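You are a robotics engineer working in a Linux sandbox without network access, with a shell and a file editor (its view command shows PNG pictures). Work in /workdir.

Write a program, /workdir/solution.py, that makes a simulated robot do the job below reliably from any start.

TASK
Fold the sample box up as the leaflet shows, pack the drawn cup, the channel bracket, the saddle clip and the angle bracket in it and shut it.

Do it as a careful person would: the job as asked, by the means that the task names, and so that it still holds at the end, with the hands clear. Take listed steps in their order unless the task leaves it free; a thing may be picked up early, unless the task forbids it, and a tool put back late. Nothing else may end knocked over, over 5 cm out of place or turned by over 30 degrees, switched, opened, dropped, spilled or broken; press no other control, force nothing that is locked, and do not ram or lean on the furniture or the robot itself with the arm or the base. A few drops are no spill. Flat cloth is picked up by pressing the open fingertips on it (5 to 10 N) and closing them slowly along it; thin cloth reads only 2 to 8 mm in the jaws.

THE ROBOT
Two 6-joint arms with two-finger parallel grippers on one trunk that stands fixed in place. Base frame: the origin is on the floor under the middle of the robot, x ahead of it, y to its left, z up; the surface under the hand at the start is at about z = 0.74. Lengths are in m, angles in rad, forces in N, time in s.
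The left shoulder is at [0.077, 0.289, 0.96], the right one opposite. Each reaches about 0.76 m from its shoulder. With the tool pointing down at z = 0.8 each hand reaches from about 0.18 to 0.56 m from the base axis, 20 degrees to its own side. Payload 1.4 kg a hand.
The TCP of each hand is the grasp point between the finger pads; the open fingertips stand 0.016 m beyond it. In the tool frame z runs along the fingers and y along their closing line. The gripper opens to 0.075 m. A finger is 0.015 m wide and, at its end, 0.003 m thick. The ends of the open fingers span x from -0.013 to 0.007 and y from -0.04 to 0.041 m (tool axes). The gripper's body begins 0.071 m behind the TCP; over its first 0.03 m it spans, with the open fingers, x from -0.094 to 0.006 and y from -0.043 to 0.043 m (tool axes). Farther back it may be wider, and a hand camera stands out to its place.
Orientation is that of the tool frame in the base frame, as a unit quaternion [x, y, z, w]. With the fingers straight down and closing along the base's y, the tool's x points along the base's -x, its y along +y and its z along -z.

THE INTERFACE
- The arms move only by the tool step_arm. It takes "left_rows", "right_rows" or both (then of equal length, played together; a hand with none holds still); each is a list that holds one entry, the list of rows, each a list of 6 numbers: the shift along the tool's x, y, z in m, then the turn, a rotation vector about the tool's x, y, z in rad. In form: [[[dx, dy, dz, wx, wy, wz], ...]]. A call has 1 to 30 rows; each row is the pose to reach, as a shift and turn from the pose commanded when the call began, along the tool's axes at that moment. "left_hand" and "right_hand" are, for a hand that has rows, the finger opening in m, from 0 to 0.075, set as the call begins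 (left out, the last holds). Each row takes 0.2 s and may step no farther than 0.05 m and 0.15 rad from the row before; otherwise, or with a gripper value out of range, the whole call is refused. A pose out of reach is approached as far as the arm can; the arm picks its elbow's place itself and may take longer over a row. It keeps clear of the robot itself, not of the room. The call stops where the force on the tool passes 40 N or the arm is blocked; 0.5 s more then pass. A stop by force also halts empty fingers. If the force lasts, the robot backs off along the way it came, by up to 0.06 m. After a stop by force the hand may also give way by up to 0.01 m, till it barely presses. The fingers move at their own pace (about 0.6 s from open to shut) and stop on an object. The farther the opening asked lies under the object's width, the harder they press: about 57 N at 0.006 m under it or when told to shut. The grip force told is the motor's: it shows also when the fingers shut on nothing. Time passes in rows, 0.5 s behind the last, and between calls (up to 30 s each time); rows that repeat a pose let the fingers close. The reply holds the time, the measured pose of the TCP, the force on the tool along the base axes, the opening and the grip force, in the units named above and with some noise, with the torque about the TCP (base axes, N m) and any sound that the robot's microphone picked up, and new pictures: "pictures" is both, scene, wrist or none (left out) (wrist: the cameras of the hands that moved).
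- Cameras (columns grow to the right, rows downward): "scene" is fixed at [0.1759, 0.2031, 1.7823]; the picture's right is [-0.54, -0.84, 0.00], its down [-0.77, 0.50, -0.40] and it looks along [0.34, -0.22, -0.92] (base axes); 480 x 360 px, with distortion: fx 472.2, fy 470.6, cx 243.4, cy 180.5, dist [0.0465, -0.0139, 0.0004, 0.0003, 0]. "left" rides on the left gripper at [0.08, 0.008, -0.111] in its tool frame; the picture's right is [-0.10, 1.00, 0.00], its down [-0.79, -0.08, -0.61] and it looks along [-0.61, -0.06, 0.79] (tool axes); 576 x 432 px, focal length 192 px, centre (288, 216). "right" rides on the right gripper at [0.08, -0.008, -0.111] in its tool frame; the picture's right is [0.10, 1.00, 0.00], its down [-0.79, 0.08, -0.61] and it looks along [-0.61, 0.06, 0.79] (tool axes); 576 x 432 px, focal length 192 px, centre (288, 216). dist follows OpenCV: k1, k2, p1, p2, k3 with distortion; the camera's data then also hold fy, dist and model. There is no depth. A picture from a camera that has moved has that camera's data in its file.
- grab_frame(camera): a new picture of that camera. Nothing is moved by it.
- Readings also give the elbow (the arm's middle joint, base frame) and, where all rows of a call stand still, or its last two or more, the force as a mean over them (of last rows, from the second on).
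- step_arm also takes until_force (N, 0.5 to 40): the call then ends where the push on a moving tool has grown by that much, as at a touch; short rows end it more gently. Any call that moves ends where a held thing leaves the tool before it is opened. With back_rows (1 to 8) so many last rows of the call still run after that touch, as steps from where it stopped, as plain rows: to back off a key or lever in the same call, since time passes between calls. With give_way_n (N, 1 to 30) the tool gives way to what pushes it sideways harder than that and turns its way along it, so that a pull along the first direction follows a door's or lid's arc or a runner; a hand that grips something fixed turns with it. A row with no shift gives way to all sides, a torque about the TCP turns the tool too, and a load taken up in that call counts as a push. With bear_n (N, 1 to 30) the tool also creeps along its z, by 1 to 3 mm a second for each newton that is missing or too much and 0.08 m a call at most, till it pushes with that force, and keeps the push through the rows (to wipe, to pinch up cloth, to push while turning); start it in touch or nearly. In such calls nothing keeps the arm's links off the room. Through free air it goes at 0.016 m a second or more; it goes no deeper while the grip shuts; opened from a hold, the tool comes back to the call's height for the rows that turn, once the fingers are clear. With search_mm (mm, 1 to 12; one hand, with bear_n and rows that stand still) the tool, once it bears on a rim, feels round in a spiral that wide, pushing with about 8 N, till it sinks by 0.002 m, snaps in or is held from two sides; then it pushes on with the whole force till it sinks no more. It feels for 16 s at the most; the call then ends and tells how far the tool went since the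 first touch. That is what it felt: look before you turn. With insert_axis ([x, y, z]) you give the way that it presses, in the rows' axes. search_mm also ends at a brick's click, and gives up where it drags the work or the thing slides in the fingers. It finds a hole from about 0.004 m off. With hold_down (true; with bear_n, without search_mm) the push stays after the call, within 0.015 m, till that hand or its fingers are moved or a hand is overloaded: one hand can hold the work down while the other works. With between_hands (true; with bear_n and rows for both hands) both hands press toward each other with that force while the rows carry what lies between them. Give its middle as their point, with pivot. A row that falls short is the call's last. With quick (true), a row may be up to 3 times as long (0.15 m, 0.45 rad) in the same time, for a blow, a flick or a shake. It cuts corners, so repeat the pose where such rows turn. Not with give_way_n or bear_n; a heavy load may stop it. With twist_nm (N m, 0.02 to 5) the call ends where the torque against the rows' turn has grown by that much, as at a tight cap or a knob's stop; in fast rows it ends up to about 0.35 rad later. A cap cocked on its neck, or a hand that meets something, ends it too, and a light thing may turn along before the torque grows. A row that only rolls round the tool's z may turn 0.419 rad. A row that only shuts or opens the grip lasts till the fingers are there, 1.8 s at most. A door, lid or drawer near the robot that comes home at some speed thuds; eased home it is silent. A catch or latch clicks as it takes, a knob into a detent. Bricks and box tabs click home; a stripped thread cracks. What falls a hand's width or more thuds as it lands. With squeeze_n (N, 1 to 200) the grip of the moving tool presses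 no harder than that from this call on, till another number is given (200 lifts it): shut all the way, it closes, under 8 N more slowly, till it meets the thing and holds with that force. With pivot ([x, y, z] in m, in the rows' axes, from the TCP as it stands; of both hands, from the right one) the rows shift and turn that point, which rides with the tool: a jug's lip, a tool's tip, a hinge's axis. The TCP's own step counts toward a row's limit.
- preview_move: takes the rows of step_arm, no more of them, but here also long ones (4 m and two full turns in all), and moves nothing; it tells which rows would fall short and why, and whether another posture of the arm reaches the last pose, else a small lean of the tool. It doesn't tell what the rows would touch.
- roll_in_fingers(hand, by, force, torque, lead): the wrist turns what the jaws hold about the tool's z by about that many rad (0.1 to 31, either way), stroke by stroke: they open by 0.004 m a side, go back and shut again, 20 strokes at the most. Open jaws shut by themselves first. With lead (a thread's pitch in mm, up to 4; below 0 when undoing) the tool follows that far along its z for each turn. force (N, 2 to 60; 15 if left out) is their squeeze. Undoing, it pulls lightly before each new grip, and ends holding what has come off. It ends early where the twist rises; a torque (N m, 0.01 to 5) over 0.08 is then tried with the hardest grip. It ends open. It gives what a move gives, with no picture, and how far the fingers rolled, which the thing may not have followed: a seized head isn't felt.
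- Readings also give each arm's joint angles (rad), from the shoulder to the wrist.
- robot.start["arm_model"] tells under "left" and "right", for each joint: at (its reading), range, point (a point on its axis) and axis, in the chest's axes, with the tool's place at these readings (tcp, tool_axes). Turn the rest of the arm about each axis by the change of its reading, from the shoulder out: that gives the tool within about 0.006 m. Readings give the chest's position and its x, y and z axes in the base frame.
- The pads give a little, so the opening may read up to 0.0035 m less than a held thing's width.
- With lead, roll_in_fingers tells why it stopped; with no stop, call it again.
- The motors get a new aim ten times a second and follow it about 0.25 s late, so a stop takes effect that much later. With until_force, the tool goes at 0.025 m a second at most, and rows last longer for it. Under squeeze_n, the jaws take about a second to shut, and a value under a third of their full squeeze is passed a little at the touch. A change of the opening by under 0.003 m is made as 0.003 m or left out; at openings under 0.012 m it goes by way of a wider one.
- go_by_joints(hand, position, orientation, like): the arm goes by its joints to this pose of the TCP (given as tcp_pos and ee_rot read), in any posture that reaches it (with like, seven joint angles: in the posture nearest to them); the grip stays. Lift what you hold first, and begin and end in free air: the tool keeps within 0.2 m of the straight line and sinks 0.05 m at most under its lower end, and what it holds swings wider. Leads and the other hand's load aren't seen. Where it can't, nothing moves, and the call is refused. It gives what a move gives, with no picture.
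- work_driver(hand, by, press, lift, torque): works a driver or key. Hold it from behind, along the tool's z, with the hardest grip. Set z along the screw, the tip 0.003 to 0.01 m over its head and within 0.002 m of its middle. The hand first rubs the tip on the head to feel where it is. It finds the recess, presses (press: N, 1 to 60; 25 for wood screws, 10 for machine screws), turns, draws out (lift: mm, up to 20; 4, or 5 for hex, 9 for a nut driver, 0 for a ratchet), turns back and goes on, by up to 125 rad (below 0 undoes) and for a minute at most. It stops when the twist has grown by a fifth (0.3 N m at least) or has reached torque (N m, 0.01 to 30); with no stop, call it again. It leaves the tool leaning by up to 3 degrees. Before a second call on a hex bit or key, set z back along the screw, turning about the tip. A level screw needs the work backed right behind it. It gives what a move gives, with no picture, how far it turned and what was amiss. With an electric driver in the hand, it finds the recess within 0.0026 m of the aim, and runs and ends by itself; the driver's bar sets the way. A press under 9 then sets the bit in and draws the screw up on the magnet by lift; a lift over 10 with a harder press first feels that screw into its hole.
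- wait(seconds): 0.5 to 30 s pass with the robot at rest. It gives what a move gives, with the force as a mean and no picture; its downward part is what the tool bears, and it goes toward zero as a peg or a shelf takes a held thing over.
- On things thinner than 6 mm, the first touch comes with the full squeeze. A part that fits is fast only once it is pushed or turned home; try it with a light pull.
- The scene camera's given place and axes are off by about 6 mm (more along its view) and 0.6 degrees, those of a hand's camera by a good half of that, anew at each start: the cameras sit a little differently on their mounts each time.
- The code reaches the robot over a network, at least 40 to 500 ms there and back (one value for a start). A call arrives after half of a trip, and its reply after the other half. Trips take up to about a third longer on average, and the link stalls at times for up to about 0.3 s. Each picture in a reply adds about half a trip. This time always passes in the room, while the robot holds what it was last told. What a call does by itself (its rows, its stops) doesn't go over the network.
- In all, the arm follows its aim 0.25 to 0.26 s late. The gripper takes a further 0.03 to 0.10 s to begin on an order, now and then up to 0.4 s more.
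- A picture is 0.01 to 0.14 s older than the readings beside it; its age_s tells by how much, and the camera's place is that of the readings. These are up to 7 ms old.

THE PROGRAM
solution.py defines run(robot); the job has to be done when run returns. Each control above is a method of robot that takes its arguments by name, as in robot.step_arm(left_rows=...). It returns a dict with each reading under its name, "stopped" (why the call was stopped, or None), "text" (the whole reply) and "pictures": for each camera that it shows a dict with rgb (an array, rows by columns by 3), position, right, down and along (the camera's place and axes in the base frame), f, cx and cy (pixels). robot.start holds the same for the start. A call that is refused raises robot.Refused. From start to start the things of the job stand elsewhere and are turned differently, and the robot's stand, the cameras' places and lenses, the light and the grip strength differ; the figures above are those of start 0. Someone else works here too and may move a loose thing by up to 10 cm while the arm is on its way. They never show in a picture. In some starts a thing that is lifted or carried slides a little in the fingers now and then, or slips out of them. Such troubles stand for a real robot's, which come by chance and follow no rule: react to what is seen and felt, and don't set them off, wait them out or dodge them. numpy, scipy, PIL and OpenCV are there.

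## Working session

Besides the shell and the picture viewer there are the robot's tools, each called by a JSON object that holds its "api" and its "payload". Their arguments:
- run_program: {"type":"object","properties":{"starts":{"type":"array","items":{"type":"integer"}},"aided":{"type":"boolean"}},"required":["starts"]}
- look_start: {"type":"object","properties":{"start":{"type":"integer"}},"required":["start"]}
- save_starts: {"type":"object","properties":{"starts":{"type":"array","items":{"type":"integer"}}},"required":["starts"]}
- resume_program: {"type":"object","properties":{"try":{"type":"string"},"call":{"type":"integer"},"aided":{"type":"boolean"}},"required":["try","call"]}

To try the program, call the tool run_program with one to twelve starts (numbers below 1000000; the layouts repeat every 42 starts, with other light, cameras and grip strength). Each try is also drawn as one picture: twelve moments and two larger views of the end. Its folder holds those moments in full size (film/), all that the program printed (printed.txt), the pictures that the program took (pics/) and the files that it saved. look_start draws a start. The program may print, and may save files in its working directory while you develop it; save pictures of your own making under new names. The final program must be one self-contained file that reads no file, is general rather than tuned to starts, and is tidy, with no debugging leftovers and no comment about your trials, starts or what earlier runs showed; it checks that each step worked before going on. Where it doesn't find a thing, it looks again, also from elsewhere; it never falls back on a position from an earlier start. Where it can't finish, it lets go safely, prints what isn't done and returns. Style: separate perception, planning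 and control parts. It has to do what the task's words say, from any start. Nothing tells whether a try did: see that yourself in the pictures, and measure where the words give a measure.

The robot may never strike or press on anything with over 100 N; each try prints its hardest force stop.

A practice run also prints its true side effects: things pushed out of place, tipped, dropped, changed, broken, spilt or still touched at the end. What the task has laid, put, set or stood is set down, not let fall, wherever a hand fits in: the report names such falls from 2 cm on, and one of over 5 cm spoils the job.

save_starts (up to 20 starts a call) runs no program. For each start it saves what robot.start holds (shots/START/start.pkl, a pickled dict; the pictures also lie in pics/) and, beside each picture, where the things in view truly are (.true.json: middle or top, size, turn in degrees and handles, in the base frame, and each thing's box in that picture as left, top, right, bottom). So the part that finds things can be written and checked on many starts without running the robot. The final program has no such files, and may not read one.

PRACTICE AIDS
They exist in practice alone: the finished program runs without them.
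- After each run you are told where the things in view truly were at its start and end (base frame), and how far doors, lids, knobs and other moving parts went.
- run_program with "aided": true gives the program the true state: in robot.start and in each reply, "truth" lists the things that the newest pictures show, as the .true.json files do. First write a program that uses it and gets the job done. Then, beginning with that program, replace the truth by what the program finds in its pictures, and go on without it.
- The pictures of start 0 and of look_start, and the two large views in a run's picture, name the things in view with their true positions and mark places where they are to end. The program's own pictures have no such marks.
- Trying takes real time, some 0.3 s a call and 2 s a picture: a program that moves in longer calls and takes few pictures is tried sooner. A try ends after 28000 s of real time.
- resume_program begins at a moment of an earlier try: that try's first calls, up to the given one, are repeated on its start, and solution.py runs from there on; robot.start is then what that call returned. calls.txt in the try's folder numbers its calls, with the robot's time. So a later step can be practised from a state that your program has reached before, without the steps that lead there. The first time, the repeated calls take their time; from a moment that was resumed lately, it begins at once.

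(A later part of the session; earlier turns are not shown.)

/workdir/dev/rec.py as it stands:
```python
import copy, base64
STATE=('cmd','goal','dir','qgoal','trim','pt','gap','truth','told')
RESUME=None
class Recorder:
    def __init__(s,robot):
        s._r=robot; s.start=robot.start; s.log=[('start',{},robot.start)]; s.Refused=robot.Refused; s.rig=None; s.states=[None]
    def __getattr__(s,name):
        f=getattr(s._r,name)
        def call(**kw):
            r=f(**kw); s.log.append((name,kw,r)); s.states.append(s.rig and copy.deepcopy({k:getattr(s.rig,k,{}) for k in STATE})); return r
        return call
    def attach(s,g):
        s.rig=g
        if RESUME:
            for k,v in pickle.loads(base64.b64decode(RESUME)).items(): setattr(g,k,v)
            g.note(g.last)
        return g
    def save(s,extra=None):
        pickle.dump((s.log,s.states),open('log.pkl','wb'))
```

{"api": "resume_program", "payload": {"try": "runs/032_start40", "call": 360, "aided": true}}

```text
start 40: the program ran to its end; ended at 777 s after 36 calls; force stops 0; side effects: sample box lid is still touched; picture: runs/034_start40/film.png
truly, at the start (base frame, m): sample box middle [0.407, -0.031, 0.741], turned -6.0 degrees; drawn cup middle [0.383, -0.358, 0.749], turned 87.0 degrees; sample box inside top [0.407, -0.029, 0.743], turned -6.0 degrees; channel bracket middle [0.32, -0.323, 0.749], turned 113.0 degrees; saddle clip middle [0.374, 0.359, 0.749], turned -81.0 degrees; angle bracket middle [0.492, 0.403, 0.749], turned 139.0 degrees; sample box left front ear middle [0.284, -0.126, 0.741], turned to -0.0 degrees (shut 90.0, open 0.0); sample box front wall middle [0.395, -0.137, 0.741], turned to -0.0 degrees (shut 90.0, open 0.0); sample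 box left side middle [0.295, -0.019, 0.741], turned to 0.0 degrees (shut 90.0, open 0.0); sample box wall top middle [0.392, -0.166, 0.741], turned to -0.0 degrees (shut 90.0, open 0.0); sample box inner wall middle [0.389, -0.194, 0.741], turned to -0.0 degrees (shut 90.0, open 0.0); sample box left back ear middle [0.307, 0.087, 0.741], turned to 0.0 degrees (shut 90.0, open 0.0); sample box left lid wing middle [0.328, 0.191, 0.741], turned to 0.0 degrees (shut 90.0, open 0.0); sample box right front ear middle [0.507, -0.149, 0.741], turned to -0.0 degrees (shut 90.0, open 0.0); sample box back wall middle [0.418, 0.076, 0.741], turned to -0.0 degrees (shut 90.0, open 0.0); sample box right side middle [0.518, -0.042, 0.741], turned to 0.0 degrees (shut 90.0, open 0.0)
truly, at the end (base frame, m): sample box middle [0.388, 0.103, 0.741], turned 1.0 degrees; drawn cup middle [0.383, -0.358, 0.749], turned 87.0 degrees; channel bracket middle [0.32, -0.323, 0.749], turned 113.0 degrees; saddle clip middle [0.374, 0.359, 0.749], turned -81.0 degrees; angle bracket middle [0.492, 0.403, 0.749], turned 139.0 degrees; sample box lid flap middle [0.389, 0.091, 0.893], turned to 101.0 degrees (shut 90.0, open 0.0); sample box lid middle [0.388, 0.152, 0.85], turned to 56.8 degrees (shut 90.0, open 0.0); sample box right lid wing middle [0.466, 0.137, 0.84], turned to 101.7 degrees (shut 90.0, open 0.0); sample box left lid wing middle [0.306, 0.134, 0.84], turned to 90.7 degrees (shut 90.0, open 0.0); sample box wall top middle [0.39, 0.025, 0.793], turned to 90.4 degrees (shut 90.0, open 0.0); sample box inner wall middle [0.39, 0.029, 0.767], turned to 88.8 degrees (shut 90.0, open 0.0); sample box front wall middle [0.39, 0.021, 0.767], turned to 89.4 degrees (shut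 90.0, open 0.0); sample box left side middle [0.302, 0.102, 0.767], turned to 90.2 degrees (shut 90.0, open 0.0); sample box right side middle [0.475, 0.105, 0.767], turned to 89.5 degrees (shut 90.0, open 0.0); sample box back wall middle [0.387, 0.193, 0.766], turned to 72.1 degrees (shut 90.0, open 0.0); sample box left back ear middle [0.329, 0.181, 0.767], turned to 89.4 degrees (shut 90.0, open 0.0)
truly, parts that move: sample box left front ear turns from 90 (shut) to 0 (open) degrees: -0 at the start, -0 to 90 on the way, 89.6 at the end; sample box front wall turns from 90 (shut) to 0 (open) degrees: -0 at the start, -0 to 90.5 on the way, 89.4 at the end; sample box left side turns from 90 (shut) to 0 (open) degrees: 0 at the start, 0 to 90.2 on the way, 90.2 at the end; sample box wall top turns from 90 (shut) to 0 (open) degrees: -0 at the start, -0 to 90.5 on the way, 90.4 at the end; sample box inner wall turns from 90 (shut) to 0 (open) degrees: -0 at the start, -0 to 88.8 on the way, 88.8 at the end; sample box left back ear turns from 90 (shut) to 0 (open) degrees: 0 at the start, 0 to 89.4 on the way, 89.4 at the end; sample box left lid wing turns from 90 (shut) to 0 (open) degrees: 0 at the start, 0 to 99.5 on the way, 90.7 at the end; sample box right front ear turns from 90 (shut) to 0 (open) degrees: -0 at the start, -0 to 90.1 on the way, 89.8 at the end
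pinch l t701 tip -78,209,28 err -0,-0,-1 gap 2.9 15 llw=90 (0.388, -0.001, 0.741, -1.0, 0)
lifted l t704 tip -82,92,138 err -4,20,6 gap 2.9 14 bw=63 l=5 (0.387, 0.0, 0.749, 0.0, 5)
off l t715 tip -80,139,195 err -2,-0,-1 gap 29.5 0 l=-1 (0.387, 0.001, 0.741, 0.0, 0)
look l t718 tip -39,290,190 err 1,-0,-0 gap 29.5 0  
25,0 l t723 tip -2,265,74 err -2,-2,2 gap 59.8 1  
50,0 l t725 tip -1,212,141 err -1,-2,-1 gap 59.8 0 l=4 (0.387, 0.001, 0.742, 0.0, 0)
65,0 l t727 tip -0,167,171 err -0,-1,0 gap 59.8 0 l=7 
80,0 l t729 tip 0,116,187 err 0,-1,0 gap 59.8 0 l=8 
90,0 l t730 tip 1,81,190 err 1,-2,0 gap 59.8 0  
90,15 l t732 tip 1,48,186 err 1,1,1 gap 59.8 1 l=14 
90,30 l t733 tip 1,15,173 err 1,1,1 gap 59.8 0 l=28 
90,43 l t735 tip 0,-10,155 err 0,1,1 gap 59.8 0 bw=90 l=41 (0.387, 0.001, 0.741, 0.0, 0)
90,55 l t740 tip 3,-33,135 err 3,-3,3 gap 59.8 0 l=52 (0.389, -0.004, 0.741, 0.0, 0)
!! reach  left 0.0 -0.0 3
!! reach  left 0.0 -0.0 3
90,64 l t741 tip -1,-38,115 err -1,3,1 gap 59.8 0 l=61 (0.389, -0.005, 0.741, 0.0, 0)
!! reach  left -0.0 -0.0 3
!! reach  left -0.0 -0.0 3
!! reach  left -0.0 -0.0 3
90,70 l t742 tip -0,-45,101 err -0,2,0 gap 59.8 0 l=68 (0.389, -0.006, 0.741, 1.0, 0)
!! reach  left -0.0 0.0 3
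!! reach  left -0.0 0.0 3
!! reach  left -0.0 0.0 3
90,76 l t744 tip 1,-50,88 err 1,1,1 gap 59.8 0 l=73 (0.39, -0.008, 0.741, 1.0, 0)
!! reach  left -0.0 0.0 3
!! reach  left -0.0 0.1 3
!! reach  left -0.0 0.1 3
90,82 l t745 tip 1,-53,77 err 1,1,4 gap 59.8 0 l=78 (0.391, -0.01, 0.741, 1.0, 0)
!! reach  left -0.0 0.1 3
!! reach  left -0.0 0.1 3
!! reach  left -0.0 0.1 3
90,90 l t746 tip 2,-54,54 err 2,1,-0 gap 59.8 0 l=89 
!! reach  left -0.0 0.1 3
!! reach  left -0.0 0.1 3
!! reach  left -0.0 0.1 3
!! reach  left -0.0 0.1 3
!! reach  left -0.0 0.1 3
pressed l t759 tip 2,-54,45 err 2,2,-9 gap 59.8 1 l=92 
!! reach  left -0.0 0.1 3
!! reach  left -0.0 0.1 3
!! reach  left -0.0 0.1 3
!! reach  left -0.01 0.1 3
!! reach  left -0.01 0.0 3
!! reach  left -0.0 0.0 3
free l t765 tip 0,143,133 err 0,-2,-1 gap 59.8 0 bw=77 l=57 (0.388, 0.103, 0.741, 1.0, 0)
free l t777 tip 0,144,133 err 0,-1,-1 gap 59.8 1 bw=72
```

```bash
cd /workdir; ls; wc -l dev/*.py; cat mk.sh; cat dev/base.py dev/rig.py dev/exp.py
```

```text
dev
mk.sh
pics
runs
shots
solution.py
start0
tmp
   68 dev/base.py
   26 dev/body.py
   12 dev/clear.py
   25 dev/dry.py
   27 dev/e1.py
   21 dev/e10.py
   14 dev/e11.py
   20 dev/e2.py
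   34 dev/e3.py
   41 dev/e4.py
   35 dev/e5.py
   12 dev/e6.py
   26 dev/e7.py
   30 dev/e8.py
   21 dev/e9.py
   13 dev/exp.py
   75 dev/model.py
  171 dev/ops.py
   19 dev/rec.py
   14 dev/resume.py
  108 dev/rig.py
   16 dev/sheet.py
    8 dev/truth.py
   42 dev/vis0.py
  878 total
cd /workdir; cat dev/base.py dev/rec.py dev/body.py dev/rig.py dev/exp.py dev/ops.py dev/$1.py > solution.py
if [ -n "$2" ]; then python3 dev/resume.py $2 $3 >> solution.py; fi
python3 dev/dry.py 40 2>&1 | uniq | head -${4:-14}
import numpy as np, cv2, time, pickle
from scipy.spatial.transform import Rotation as Rot
np.set_printoptions(precision=4,suppress=True,linewidth=170)
def unit(v):
    v=np.asarray(v,float); return v/np.linalg.norm(v)
def rv(v): return Rot.from_rotvec(v).as_matrix()
def logr(R): return Rot.from_matrix(R).as_rotvec()
def frame(z,x):
    z=unit(z); x=np.asarray(x,float); x=unit(x-z*(x@z)); return np.column_stack([x,np.cross(z,x),z])
VERB=False
DOWN=frame([0,0,-1],[-1,0,0])
class Rig:
    def __init__(s,robot):
        s.r=robot; s.last=robot.start; s.cmd={h:s.pose(h) for h in ('left','right')}
    def pose(s,h): return np.array(s.last[h+'_tcp_pos']),Rot.from_quat(s.last[h+'_ee_rot']).as_matrix()
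    def rows(s,h,p,R,n):
        p0,R0=s.cmd[h]; d=R0.T@(p-p0); w=logr(R0.T@R)
        return [[*(d*(i+1)/n),*(w*(i+1)/n)] for i in range(n)]
    def go(s,goals,speed=0.04,hands={},hold=1,**kw):
        n=1
        for h,(p,R) in goals.items():
            p0,R0=s.cmd[h]
            n=max(n,int(np.ceil(np.linalg.norm(p-p0)/speed)),int(np.ceil(np.linalg.norm(logr(R0.T@R))/0.14)))
        a={}
        for h,(p,R) in goals.items():
            r=s.rows(h,np.array(p,float),R,n); r+= [r[-1]]*hold
            a[h+'_rows']=[[[float(x) for x in q] for q in r]]
            if h in hands: a[h+'_hand']=hands[h]
        s.last=s.r.step_arm(**a,**kw)
        for h,(p,R) in goals.items():
            s.cmd[h]=(np.array(p,float),R)
            pm,Rm=s.pose(h)
            if VERB: print(h,"t",s.last['clock'],'err',(pm-p)*1000,np.degrees(logr(Rm@R.T)),'F',s.last[h+'_ft_force'],s.last['stopped'])
        return s.last
LO=np.array([-2.583,-1.536,0.035,-1.536,0.035,-2.059]);HI=np.array([3.019,2.059,3.054,1.536,3.107,2.059])
SIDE={'left':1,'right':-1}
def rz(a): c,s=np.cos(a),np.sin(a); return np.array([[c,-s,0],[s,c,0],[0,0,1]])
def ry(a): c,s=np.cos(a),np.sin(a); return np.array([[c,0,s],[0,1,0],[-s,0,c]])
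def rx(a): c,s=np.cos(a),np.sin(a); return np.array([[1,0,0],[0,c,-s],[0,s,c]])
L1=0.264;L2=np.hypot(0.245,0.06);A2=np.arctan2(0.06,0.245)
def fk(h,q):
    s=SIDE[h]; R=rz(-s*q[0]); p=np.array([0.06,0.3*s,0.96])+R@[0.02,0,0]; pts=[p]
    R=R@ry(q[1]); p=p+R@[0,0,L1]; pts.append(p)
    R=R@ry(q[2]-np.pi/2); p=p+R@[0.245,0,0.06]; pts.append(p)
    R=R@ry(q[3]-np.pi/2); p=p+R@[0,0,-0.074]; pts.append(p)
    R=R@rx(s*(q[4]-np.pi/2))@rz(s*q[5])@DOWN
    return p+R@[0.044,0,0.1663],R,pts
def ik(h,p,R):
    s=SIDE[h]; W=p-R@[0.044,0,0.1663]-[0.06,0.3*s,0.96]
    yaw=np.arctan2(W[1],W[0]); M=rz(-yaw)@R@DOWN.T
    b=np.arcsin(np.clip(-M[1,2],-1,1)); pitch=np.arctan2(M[0,2],M[2,2]); roll=np.arctan2(M[1,0],M[1,1])
    r=np.hypot(W[0],W[1])-0.02+0.074*np.sin(pitch); z=W[2]+0.074*np.cos(pitch)
    d=np.hypot(r,z); reach=L1+L2-d
    c=np.clip((d*d-L1*L1-L2*L2)/(2*L1*L2),-1,1); e=np.arccos(c)
    q1=np.arctan2(r,z)-np.arctan2(L2*np.sin(e),L1+L2*c); q2=e+A2
    q=np.array([-s*yaw,q1,q2,pitch+np.pi-q1-q2,s*b+np.pi/2,s*roll])
    return q,reach,min((q-LO).min(),(HI-q).min())
def project(c,P):
    d=np.asarray(P)-c['position']; z=d@c['along']; x=d@c['right']/z; y=d@c['down']/z
    if c.get('dist') is not None:
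        k1,k2,p1,p2,k3=c['dist']; r=x*x+y*y; g=1+k1*r+k2*r*r+k3*r**3
        x,y=x*g+2*p1*x*y+p2*(r+2*x*x),y*g+p1*(r+2*y*y)+2*p2*x*y
    return np.stack([c['cx']+c['f']*x,c['cy']+c.get('fy',c['f'])*y],-1)
def jac(h,q,point=np.zeros(3)):
    p,R,_=fk(h,q); J=np.zeros((6,6))
    for j in range(6):
        p2,R2,_=fk(h,q+1e-5*np.eye(6)[j]); J[:3,j]=(p2+R2@point-p-R@point)/1e-5; J[3:,j]=logr(R2@R.T)/1e-5
    return J
DRY = False
LAG = np.array([0.004, 0.013, 0.010, 0.009, 0.008, 0.007])
FLEX = np.array([0.0, 0.0016, 0.003, 0.004, 0.0, 0.0])
KP = np.array([80.0, 80, 80, 10, 10, 10])
TIP = np.array([0.0, 0.0, 0.016])
def weight_torque(h, q):
    def energy(q):
        p, R, j = fk(h, q)
        return 9.81 * (0.735 * j[0][2] + 1.225 * j[1][2] + 0.725 * j[2][2] + 0.635 * j[3][2] + 0.7 * (p + R @ [-0.04, 0, -0.09])[2])
    u = energy(q)
    return np.array([0, *[(u - energy(q + 1e-4 * e)) / 1e-4 for e in np.eye(6)[1:4]], 0, 0])
class Rig:
    def __init__(s, robot, offsets):
        s.r = robot; s.last = robot.start; s.off = offsets; s.pt = {h: TIP for h in SIDE}
        s.cmd = {h: s.read(h) for h in SIDE}; s.goal = {h: (*s.tip(h), np.zeros(3)) for h in SIDE}
        s.dir = {h: np.zeros(6) for h in SIDE}; s.qgoal = {h: s.joints(h) for h in SIDE}; s.trim = {h: np.zeros(6) for h in SIDE}
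        s.truth = {}; s.trace = []; s.label = ''; s.gap = {h: s.last[h + '_finger_gap'] for h in SIDE}; s.note(s.last)
    def read(s, h): return np.array(s.last[h + '_tcp_pos']), Rot.from_quat(s.last[h + '_ee_rot']).as_matrix()
    def joints(s, h): return np.delete(s.last[h + '_joint angles'], 2)
    def error(s, h, q): return s.off[h] + FLEX * weight_torque(h, q)
    def tip(s, h):
        q = s.joints(h); p, R, _ = fk(h, q + s.error(h, q))
        return p + s.read(h)[0] - fk(h, q)[0] + R @ s.pt[h], R
    def point(s, h, pt):
        p, R, F = s.goal[h]; pt = np.asarray(pt, float); s.goal[h] = (p + R @ (pt - s.pt[h]), R, F); s.pt[h] = pt
    def want(s, h, p, R):
        q, reach, margin = ik(h, p - R @ s.pt[h], R)
        if reach < 0.002 or margin < 0.0: print('!! reach', s.label, h, round(reach, 2), round(margin, 1), np.argmin(np.minimum(q - LO, HI - q)))
        return q - s.error(h, q)
    def path(s, h, way, step, turn):
        p0, R0, F0 = s.goal[h]; out = []
        for p, R, *F in way:
            p = np.asarray(p, float); w = logr(R0.T @ R); F = np.asarray(F[0], float) if F else np.zeros(3)
            n = max(1, int(np.ceil(max(np.linalg.norm(p - p0) / step, np.linalg.norm(w) / turn, np.linalg.norm(F - F0) / 3) - 1e-6)))
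            out += [(p0 + (p - p0) * k / n, R0 @ rv(w * k / n), F0 + (F - F0) * k / n) for k in range(1, n + 1)]
            p0, R0, F0 = p, R, F
        return out
    def move(s, ways, step=0.035, turn=0.11, gaps={}, hold=0, **kw):
        paths = {h: s.path(h, w, step, turn) for h, w in ways.items()}
        n = max(map(len, paths.values())) + hold
        cmds = {}; qs = {h: [s.qgoal[h]] * n for h in SIDE}
        for h, P in paths.items():
            cmds[h] = []; qs[h] = []
            for p, R, F in P + [P[-1]] * (n - len(P)):
                q = s.want(h, p, R)
                s.dir[h] = np.clip(s.dir[h] + (q - s.qgoal[h]) / 0.003, -1, 1); s.qgoal[h] = q; qs[h].append(q)
                cmds[h].append(fk(h, q + LAG * s.dir[h] + s.trim[h] + (jac(h, q, s.pt[h])[:3].T @ F / KP if F.any() else 0))[:2])
            s.goal[h] = P[-1]
        s.gap.update(gaps)
        fine = {h: [] for h in cmds}; prev = dict(s.cmd)
        for i in range(n):
            k = max(int(max(np.linalg.norm(C[i][0] - prev[h][0]) / 0.048, np.linalg.norm(logr(prev[h][1].T @ C[i][1])) / 0.14)) + 1 for h, C in cmds.items())
            if k > 2: print('!! jump', k, i)
            for h, C in cmds.items():
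                (p0, R0), (p, R) = prev[h], C[i]; prev[h] = C[i]
                fine[h] += [(p0 + (p - p0) * j / k, R0 @ rv(logr(R0.T @ R) * j / k)) for j in range(1, k + 1)]
        cmds = fine
        BB = [[arm_balls(h, qs[h][i], s.gap[h]) for h in SIDE] for i in range(n)]
        if DRY: s.trace += [({h: BB[i][j] for j, h in enumerate(SIDE) if h in ways}, s.label) for i in range(n)]
        d = [balls_apart(*b) for b in BB]; sh = min(shelf_gap(x[6:]) for b in BB for x in b)
        if min(d) < 0.03 or sh < 0.02: DRY and print('!! near', np.argmin(d), n, round(min(d), 3), 'shelf', round(sh, 3))
        pics = kw.pop('pictures', None)
        n = len(next(iter(cmds.values())))
        for i in range(0, n, 30):
            a = dict(kw)
            for h, C in cmds.items():
                p0, R0 = s.cmd[h]
                a[h + '_rows'] = [[[float(v) for v in (*(R0.T @ (p - p0)), *logr(R0.T @ R))] for p, R in C[i:i + 30]]]
                s.cmd[h] = C[i:i + 30][-1]
                if h in gaps and i == 0: a[h + '_hand'] = gaps[h]
            if pics and i + 30 >= n: a['pictures'] = pics
            s.last = s.r.step_arm(**a); s.note(s.last)
            if s.last['stopped']:
                print('STOP', s.last['stopped'])
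                for h in cmds: s.cmd[h] = s.read(h); s.goal[h] = (*s.tip(h), np.zeros(3)); s.qgoal[h] = s.joints(h)
                raise SystemError('stopped')
                break
        return s.last
    def settle(s, h, tol=0.0012, tries=3):
        for _ in range(tries):
            if np.linalg.norm(s.tip(h)[0] - s.goal[h][0]) < tol: break
            e = s.qgoal[h] - s.joints(h); big = abs(e) > 0.0012
            flip = big & (e * s.dir[h] < 0)
            s.trim[h] = s.trim[h] + np.where(big & ~flip & (abs(s.dir[h]) > 0.9), e, 0)
            s.dir[h] = np.where(big, np.sign(e), s.dir[h])
            s.move({h: [s.goal[h]]})
        s.trim[h] = s.trim[h] * 0.5
    def lack(s, h, axes=np.eye(3)):
        """Force along the given axes that would bring the tip to its goal."""
        J = jac(h, s.joints(h), s.pt[h])[:3]; C = J / KP @ J.T; D = np.atleast_2d(axes)
        return np.linalg.solve(D @ C @ D.T, D @ (s.goal[h][0] - s.tip(h)[0]))
    def note(s, r):
        s.seen = {}
        for l in r['text'].split('\n'):
            if (l != 'taken' and not l.startswith(('left', 'right', 'chest', 'clock', 'stops so'))) or 'reach' in l or 'sound' in l or 'hear' in l: print('   >', l[:150])
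        for t in r.get('truth', []) or []:
            s.truth[t['name']] = t; s.seen[t['name']] = t
    def show(s, h, label='', box=None):
        p, R = s.tip(h); d = (p - s.goal[h][0]) * 1000
        if box is not None: d = box[0].T @ d; p = box[0].T @ (p - box[1])
        old = getattr(s, 'told', {}); s.told = old
        short = {''.join(w[0] for w in k[11:].split()): round(t['now']) for k, t in s.seen.items() if 'now' in t and abs(t['now'] - old.get(k, 0)) > 1.4 and not old.update({k: t['now']})}
        short = ' '.join(f'{k}={v}' for k, v in sorted(short.items()))
        b = s.seen.get('sample box')
        bs = (*b['centre'], b['yaw'], b['tilt']) if b else getattr(s, 'bs', None)
        f = lambda v: ','.join(f'{x:.0f}' for x in v)
        if getattr(s, 'quiet', 0): return short and label in ('released', 'off') and print(short, end='; ')
        print(label, h[0], f"t{s.last['clock']:.0f}", 'tip', f(p * 1000), 'err', f(d), 'gap', round(s.last[h + '_finger_gap'] * 1000, 1), round(s.last[h + '_grasp_force']), short or '', bs if bs != getattr(s, 'bs', None) else ''); s.bs = bs
OFF={'right':np.array([28,-30,16,-34,47,-23])/1000,'left':np.array([10,-19,-5,-22,19,24])/1000}
def run(robot):
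    robot=Recorder(robot)
    try: body(robot)
    finally: robot.save()
class Box:
    def __init__(s,g): s.g=g; s.update()
    def update(s):
        b=s.g.truth['sample box']; s.t=np.array([*b['centre'][:2],0.74]); s.R=rz(np.radians(b['yaw'])); s.B=(s.R,s.t)
    def W(s,x,y,z): return s.t+s.R@np.array([x,y,z])/1000
    def V(s,x,y,z): return s.R@np.array([x,y,z],float)
    def O(s,z,x): return s.R@frame(z,x)
    def L(s,p): return s.R.T@(p-s.t)*1000
```

```bash
cd /workdir; cat dev/ops.py dev/body.py dev/rec.py
```

```text
UP=np.array([0,0,1.]); rad=np.radians
class Crease:
    def __init__(s,b,org,e,a,L,lean=0,name=''):
        s.b=b; s.org=np.array([*org,1.5]); s.e0=np.array([*e,0.]); s.a0=np.array([*a,0.]); s.L=L; s.lean=rad(lean); s.name=name
    @property
    def e(s): return s.b.V(*s.e0)
    @property
    def a(s): return s.b.V(*s.a0)
    def dir(s,th): return s.e*np.cos(rad(th))+UP*np.sin(rad(th))
    def at(s,r,th=0,z=0): return s.b.W(*s.org)+(s.dir(th)*r+UP*z)/1000
    def R(s,tilt): return frame(-s.dir(90+tilt)*np.cos(s.lean)-s.a*np.sin(s.lean),s.a)
    def finger(s,gap,outer): return np.array([0.004*min(1,s.lean/0.15),np.sign(s.R(0)[:,1]@s.e)*(1 if outer else -1)*gap/2,0.016])
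def hinge(g,n,d=0): return d if DRY else g.truth['sample box '+n]['now']
def dwell(g,t):
    if t: g.last=g.r.wait(seconds=t)
def stroke(g,h,c,a1,inner=-16,press=24,squeeze=16,wait=0):
    gap=min(0.075,(c.L-inner+7)/1000); N=-UP*press; a0=-2
    g.point(h,c.finger(gap,False))
    g.move({h:[(c.at(inner,0,25),c.R(a0))]},gaps={h:gap})
    g.move({h:[(c.at(inner,0,5),c.R(a0))]},step=0.008);g.settle(h)
    P=c.at(inner,0,1.5)
    g.move({h:[(P,c.R(a0)),(P,c.R(a0),N)]},step=0.008,hold=1)
    g.move({h:[(P,c.R(a0),N)]},gaps={h:0.02},squeeze_n=squeeze,hold=4)
    g.pt[h]=c.finger(gap-0.007 if DRY else g.last[h+'_finger_gap'],False); g.gap[h]=gap-0.007
    g.move({h:[(P,c.R(a1),N)]},turn=0.05,hold=int(wait*5),pictures='wrist' if V else None);V and g.show(h,f'a{a1}',c.b.B)
    g.move({h:[(P,c.R(a1)),(c.at(inner,0,8),c.R(a1))]},gaps={h:gap},hold=1,pictures='wrist');g.show(h,f'open',c.b.B); c.b.update()
def hold(g,h,P,R,N=25):
    g.point(h,[0.,0,0.016])
    g.move({h:[(P+UP*0.08,R)]},gaps={h:0.0},squeeze_n=200)
    g.move({h:[(P+UP*0.012,R)]})
    g.move({h:[(P,R),(P,R,-UP*N)]},step=0.008,hold=1)
def unhold(g,h,up=0.08):
    P,R,_=g.goal[h]; g.move({h:[(P,R),(P+UP*up,R)]})
V=False
def push_over(g,h,c,th0,top=150,tilt=0,wait=6):
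    gap=0.07; R=c.R(tilt); g.point(h,c.finger(gap,True))
    g.move({h:[(c.at(c.L+6,0,15+c.L*np.sin(rad(th0))),R)]},gaps={h:gap},squeeze_n=200)
    z0=2.5; hh=min(14,c.L*np.sin(rad(th0))-z0-1.5)
    def tip(th): return (c.at(c.L,th,-hh) if th<90 else c.at(c.L-max(hh,10),th))+c.dir(th-90)*0.0015
    g.move({h:[(tip(th0)+c.e*0.006,R)]},step=0.01);g.settle(h)
    t=0;n=0
    ths=[th0,*range(int(th0)+10,top-8,12),top,top,top]
    for i,th in enumerate(ths):
        if th<60: n=np.interp(th,[30,60],[8,4])
        if th>=60: hh=max(hh,10)
        if i: t=t+(2.5 if i<2 else 0.5 if i<4 else 0.)
        g.move({h:[(tip(th),R,c.dir(th+90)*t-c.dir(th)*n)]},step=0.006,pictures='wrist' if V and i%3==2 else None)
        if V and i%3==2: g.show(h,f'th{th:.0f} t{t:.1f} n{n:.1f}',c.b.B)
        if th<55: t+=0.8*g.lack(h,c.dir(th+90))[0]*(i>0)
        else: d=0.8*g.lack(h,[c.dir(th+90),-c.dir(th)]); t+=d[0]; n+=d[1]
        t=np.clip(t,0,14); n=np.clip(n,-8,10)
    dwell(g,wait)
    g.move({h:[g.goal[h]]},pictures='wrist');g.show(h,f'top t{t:.1f} n{n:.1f}',c.b.B)
    g.move({h:[(tip(th)+c.dir(th-90)*0.006,R) for th in range(top,65,-12)]},step=0.012)
    g.move({h:[(c.at(20,0,75),R)]},pictures='wrist');g.show(h,'released',c.b.B); c.b.update()
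def ear(g,h,b,sx,sy,side,flip,top=150,wait=5,phi0=0,now=0):
    c=Crease(b,(sx*86.6,sy*78.2),(sx,0),(0,sy),51)
    def pose(phi,side=88,z=0,turn=None):
        d=lambda phi: c.a*np.cos(rad(phi))+c.dir(side+90)*np.sin(rad(phi))
        return c.at(30+z,side)+d(phi)*(0.035 if flip>0 else 0.028),frame(-c.dir(side),d(phi if turn is None else turn)*flip)
    g.point(h,TIP)
    g.move({h:[pose(now,side,40,phi0)]},gaps={h:0.04},squeeze_n=200)
    g.move({h:[pose(now,side,0,phi0)]},step=0.015)
    g.move({h:[pose(phi0,side)]},gaps={h:0.0},hold=3,pictures='wrist' if V else None);V and g.show(h,'pinch',b.B)
    g.move({h:[pose(p) for p in np.linspace(phi0,top,21)]},turn=0.14,pictures='wrist' if V else None);V and g.show(h,'round',b.B)
    dwell(g,wait)
    g.move({h:[pose(p) for p in np.linspace(top,95,8)]},turn=0.14)
    g.move({h:[pose(95)]},gaps={h:0.024},hold=1)
    g.move({h:[pose(95,88,45)]},pictures='wrist');g.show(h,'off',b.B); b.update()
def chain(c,al,be,d): return c.at(51,al)+(6.8*c.dir(al+be/2)+d*c.dir(al+be)+1.5*c.dir(al+be-90))/1000
def lift_front(g,h,c,al0,be0,stages,wait=3,tilt=-10,deep=0.014,rim=None):
    gap=0.06; R=c.R(tilt); g.point(h,c.finger(gap,True)); u=c.dir(90+tilt)
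    e0=chain(c,al0,be0,46.6); hh=min(deep,(e0[2]-0.7415)/u[2])
    def tip(al,be): return chain(c,al,be,46.6)-u*hh if al+be<90+tilt else chain(c,al,be,46.6-hh*1000)
    g.move({h:[(e0+c.e*0.012+UP*0.025,R)]},gaps={h:gap},squeeze_n=200)
    g.move({h:[(tip(al0,be0)+c.e*0.007,R)]},step=0.01);g.settle(h)
    t=0;n=0;way=[(al0,be0)]
    for a,b_ in stages:
        a0,b0=way[-1]; k=int(np.ceil(max(abs(a+b_-a0-b0),1)/16)); way+=[(a0+(a-a0)*i/k,b0+(b_-b0)*i/k) for i in range(1,k+1)]
    for i,(al,be) in enumerate(way+way[-1:]):
        ps=al+be; r=unit(chain(c,al,be,46.6)-c.at(0)) if ps<45 else c.dir(ps); T=np.cross(np.cross(c.e,UP),r)
        if ps<45: n=4.5
        if i==1: t+=1.2
        g.move({h:[(tip(al,be),R,T*t-r*n)]},step=0.006,pictures='wrist' if V else None);V and g.show(h,f'{al:.0f} {be:.0f} t{t:.1f} n{n:.1f}',c.b.B)
        if ps<45: t+=0.8*g.lack(h,T)[0]*(i>0)
        else: d=0.8*g.lack(h,[T,-r]); t+=d[0]; n+=d[1]
        t=np.clip(t,0,9); n=np.clip(n,-6,8)
    if rim:
        f=3; o=c.at(51,90); w=25
        for i in range(12):
            d=g.tip(h)[0]-o; now=w if DRY else np.degrees(np.arctan2(-d@c.e,d[2]))
            if now>88: break
            if i: f=np.clip(f+(2 if now<w-12 else 0.7 if now<w-6 else -0.7 if now>w+3 else 0),0,16)
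            w=min(max(now,0)+18,95); P=o+c.dir(90+w)*rim/1000
            g.move({h:[(P,R,c.dir(180+w-9)*f)]},step=0.006,hold=1,pictures='wrist');g.show(h,f'rim{now:.0f}>{w:.0f} f{f:.1f}',c.b.B)
        dwell(g,wait)
        g.move({h:[(P+UP*0.01,R),(P+UP*0.03+c.e*0.02,R),(P+UP*0.05+c.e*0.07,R)]},step=0.012,pictures='wrist');g.show(h,'released',c.b.B)
        return
    dwell(g,wait)
    al,be=way[-1]; back=[(al*k,be*k) for k in np.linspace(1,0.45,6)]
    g.move({h:[(tip(a,b_)+c.dir(a+b_-90)*0.008,R) for a,b_ in back]},step=0.015)
    g.move({h:[(g.goal[h][0]+UP*0.04+c.e*0.02,R)]},pictures='wrist');g.show(h,'released',c.b.B)
def roll_over(g,h,c,al0,be0):
    gap=0.036; g.point(h,c.finger(gap,False)); d=24
    p=chain(c,al0,be0,d)+c.dir(al0+be0-90)*0.015
    g.move({h:[(p+UP*0.03,c.R(-12)),(p,c.R(-12))]},gaps={h:gap},squeeze_n=200,step=0.015)
    g.move({h:[(chain(c,al,be,d),c.R(-12)) for al,be in [(al0,be0),((al0+90)/2,be0+10),(90,max(be0+20,75))]]},step=0.008,pictures='wrist');g.show(h,'up',c.b.B)
    g.point(h,c.finger(gap,True)); F=2
    for z in (56,48,40,32,24,24):
        g.move({h:[(c.at(1.5,0,z),c.R(0),-UP*F-c.e*1.0)]},step=0.005,pictures='wrist');g.show(h,f'z{z} F{F:.1f}',c.b.B)
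        F=np.clip(F+0.8*g.lack(h,-UP)[0],0,22)
    for gap in (0.026,0.016):
        g.pt[h]=c.finger(gap,True)
        g.move({h:[(c.at(1.5,0,20),c.R(0),-UP*F-c.e*1.0)]},gaps={h:gap},step=0.005,hold=2,pictures='wrist');g.show(h,f'gap F{F:.1f}',c.b.B)
        F=np.clip(F+0.8*g.lack(h,-UP)[0],0,22)
    g.point(h,TIP); P=c.at(-3.4,0,18)
    g.move({h:[(P,c.R(0),-UP*F)]},gaps={h:0.0},hold=6,pictures='wrist');g.show(h,'pinch',c.b.B)
    g.move({h:[(P,c.R(0),-UP*15)]},hold=3,pictures='wrist');g.show(h,'down',c.b.B)
    g.move({h:[(P,c.R(0))]},gaps={h:0.03},hold=1)
    g.move({h:[(P+UP*0.07,c.R(0))]},pictures='wrist');g.show(h,'off',c.b.B)
def drag(g,b,t1,y1):
    RO={'left':frame([0.1,-0.3,-1],[-1,0,0]),'right':frame([0.1,0.3,-1],[-1,0,0])}
    at={'left':np.array([0,0.2,0.003]),'right':np.array([0,-0.05,0.003])}
    g.move({h:[(b.t+b.R@at[h]+[0,0,.04],RO[h])] for h in SIDE},gaps={h:0.0 for h in SIDE})
    g.move({h:[(b.t+b.R@at[h],RO[h]),(b.t+b.R@at[h],RO[h],[0,0,-4])] for h in SIDE},step=0.01,hold=1)
    P0={h:b.t+b.R@at[h] for h in SIDE}; d={h:t1+rz(y1)@at[h]-P0[h] for h in SIDE}
    g.move({h:[(P0[h],RO[h],unit(d[h])*2-UP*4),(P0[h]+d[h]*1.3,RO[h],unit(d[h])*2-UP*4),(P0[h]+d[h]*1.3,RO[h]),(P0[h]+d[h]*1.3+UP*0.08,RO[h])] for h in SIDE},step=0.02,pictures='wrist');g.show('left','dragged')
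    if DRY: g.truth['sample box']['centre']=t1; g.truth['sample box']['yaw']=y1
    b.update()
def slide(g,h,b,t,yaw):
    g.point(h,TIP); R=b.O([0,0,-1],[-1,0,0]); P=b.W(0,-78.2,36)
    g.move({h:[(P+UP*0.05,R)]},gaps={h:0.035},squeeze_n=30)
    g.move({h:[(P,R)]},step=0.015); g.move({h:[(P,R)]},gaps={h:0.0},hold=6)
    Rn=rz(rad(yaw)); P=np.array([*t,0.74])+Rn@[0,-0.0782,0.036]; R=Rn@frame([0,0,-1],[-1,0,0])
    g.move({h:[(P,R)]},step=0.02); g.move({h:[(P,R)]},gaps={h:0.035},hold=2,squeeze_n=200)
    g.move({h:[(P+UP*0.08,R)]},pictures='wrist');g.show(h,'slid',b.B)
    if DRY: g.truth['sample box']['centre']=t; g.truth['sample box']['yaw']=yaw
    b.update()
def lift_lid(g,h,b,fl,top=42):
    c=Crease(b,(0,81.6),(0,1),(-1,0),204.1); g.point(h,TIP)
    def pose(al,r=24,flex=0): return c.at(c.L,al)+c.dir(al+fl-flex)*r/1000,c.R(al+fl-flex-90)
    g.move({h:[pose(0,75)]},gaps={h:0.035},squeeze_n=200)
    g.move({h:[pose(0)]},step=0.015); g.move({h:[pose(0)]},gaps={h:0.0},hold=3);g.show(h,'pinch',b.B)
    g.move({h:[pose(a,flex=max(0,a+fl-112)) for a in np.linspace(0,top,13)]},step=0.02,pictures='wrist');g.show(h,'lifted',b.B)
    dwell(g,4)
    g.move({h:[pose(a,flex=max(0,a+fl-112)) for a in np.linspace(top,top*0.5,6)]},step=0.02)
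    g.move({h:[pose(top*0.5,24,8)]},gaps={h:0.035},hold=2)
    g.move({h:[pose(top*0.5,62,8)]},pictures='wrist');g.show(h,'off',b.B)
def sweep(g,h,b,al0,way,first=True):
    c=Crease(b,(0,81.6),(0,1),(-1,0),51.1); gap=0.06; R=c.R(-5); g.point(h,c.finger(gap,True))
    def tip(al,be):
        if al+be<85: return c.at(51.1,al)+c.dir(al+be)*0.153+c.e*0.002-c.dir(85)*0.016
        return c.at(51.1,al)+c.dir(al+be)*0.137+c.dir(al+be-90)*0.0015
    if first:
        g.move({h:[(tip(al0,0)+c.e*0.02+UP*0.07,R)]},gaps={h:gap},squeeze_n=200)
        g.move({h:[(tip(al0,0)+c.e*0.012,R)]},step=0.015)
    for al,be in way:
        F=c.dir(al+be+90)*1.0-c.dir(al+be)*(2 if al<50 else 0)
        g.move({h:[(tip(al,be),R,F)]},step=0.012,hold=1,pictures='wrist');g.show(h,f'{al},{be}',b.B)
def lift_wing(g,h,b,sx,top=82):
    c=Crease(b,(sx*78,81.6),(0,1),(-1,0),204.1); g.point(h,TIP)
    def pose(al,z=0):
        R=b.R@rx(rad(al)*0.2)@frame([0,0,-1],[0,1,0])
        return c.at(128,al)+c.dir(al+90)*0.028-R[:,2]*z/1000,R
    g.move({h:[pose(0,60)]},gaps={h:0.035},squeeze_n=12)
    g.move({h:[pose(0)]},step=0.015); g.move({h:[pose(0)]},gaps={h:0.0},hold=6);g.show(h,'pinch',b.B)
    g.move({h:[pose(a) for a in np.linspace(0,top,13)]},step=0.02,pictures='wrist');g.show(h,'lifted',b.B)
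    dwell(g,5)
    g.move({h:[pose(a) for a in np.linspace(top,top*0.55,6)]},step=0.02)
    g.move({h:[pose(top*0.55)]},gaps={h:0.03},hold=2,squeeze_n=200)
    g.move({h:[pose(top*0.55,85)]},pictures='both');g.show(h,'off',b.B)
def _line(a, b, n, r): return [(*p, r) for p in np.linspace(a, b, n)]
def hand_balls(gap):
    """Spheres (x, y, z, radius) that cover the gripper and its camera, in the tool frame with the fingertips as origin."""
    B = _line((-0.044, 0, -0.182), (-0.044, 0, -0.11), 4, 0.032)
    B += _line((-0.005, 0, -0.138), (0.065, 0, -0.135), 5, 0.01) + [(0.09, 0, -0.133, 0.024)]
    B += [(x, y, -0.09, 0.018) for x in (-0.08, -0.056, -0.032, -0.008) for y in (-0.03, 0, 0.03)]
    for s in (-1, 1):
        y = lambda d: s * (gap / 2 + d)
        B += [(-0.002, y(0.0015), -0.002, 0.0025), (0.003, y(0.0015), -0.002, 0.0025), (0.002, y(0.002), -0.01, 0.004), (-0.007, y(0.002), -0.01, 0.004),
              (0.0, y(0.003), -0.02, 0.006), (-0.013, y(0.003), -0.02, 0.006), (-0.002, y(0.006), -0.035, 0.008), (-0.015, y(0.006), -0.035, 0.008), (-0.026, y(0.004), -0.035, 0.007),
              (-0.004, y(0.009), -0.052, 0.011), (-0.023, y(0.009), -0.052, 0.011), (-0.042, y(0.007), -0.052, 0.009),
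              (-0.007, y(0.014), -0.071, 0.015), (-0.032, y(0.014), -0.071, 0.015), (-0.057, y(0.012), -0.071, 0.013), (-0.08, y(0.01), -0.076, 0.012)]
    return np.array(B)
def arm_balls(h, q, gap):
    """Spheres that cover a whole arm, in the base frame: forearm, wrist, then the hand."""
    p, R, (shoulder, elbow, wrist, cross) = fk(h, q)
    Rf = rz(-SIDE[h] * q[0]) @ ry(q[1] + q[2] - np.pi / 2); Rw = Rf @ ry(q[3] - np.pi / 2)
    B = _line(shoulder, elbow, 5, 0.045) + _line(elbow + Rf @ [0.02, 0, 0.06], wrist, 7, 0.04)
    B += _line(wrist + Rw @ [0, -0.012, 0], wrist + Rw @ [0, 0.012, 0], 2, 0.04) + _line(wrist + Rw @ [0.045, 0, -0.03], cross + Rw @ [0.062, 0, 0], 3, 0.036)
    H = hand_balls(gap); H[:, :3] = p + (H[:, :3] + TIP) @ R.T
    return np.vstack([B, H])
def balls_apart(A, B):
    return (np.linalg.norm(A[:, None, :3] - B[None, :, :3], axis=2) - A[:, None, 3] - B[None, :, 3]).min()
def shelf_gap(B):
    d = np.maximum(np.abs(B[:, :3] - [0.03, 0, 0.868]) - [0.13, 0.48, 0.025], 0)
    return (np.linalg.norm(d, axis=1) - B[:, 3]).min()
import copy, base64
STATE=('cmd','goal','dir','qgoal','trim','pt','gap','truth','told')
RESUME=None
class Recorder:
    def __init__(s,robot):
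        s._r=robot; s.start=robot.start; s.log=[('start',{},robot.start)]; s.Refused=robot.Refused; s.rig=None; s.states=[None]
    def __getattr__(s,name):
        f=getattr(s._r,name)
        def call(**kw):
            r=f(**kw); s.log.append((name,kw,r)); s.states.append(s.rig and copy.deepcopy({k:getattr(s.rig,k,{}) for k in STATE})); return r
        return call
    def attach(s,g):
        s.rig=g
        if RESUME:
            for k,v in pickle.loads(base64.b64decode(RESUME)).items(): setattr(g,k,v)
            g.note(g.last)
        return g
    def save(s,extra=None):
        pickle.dump((s.log,s.states),open('log.pkl','wb'))
```

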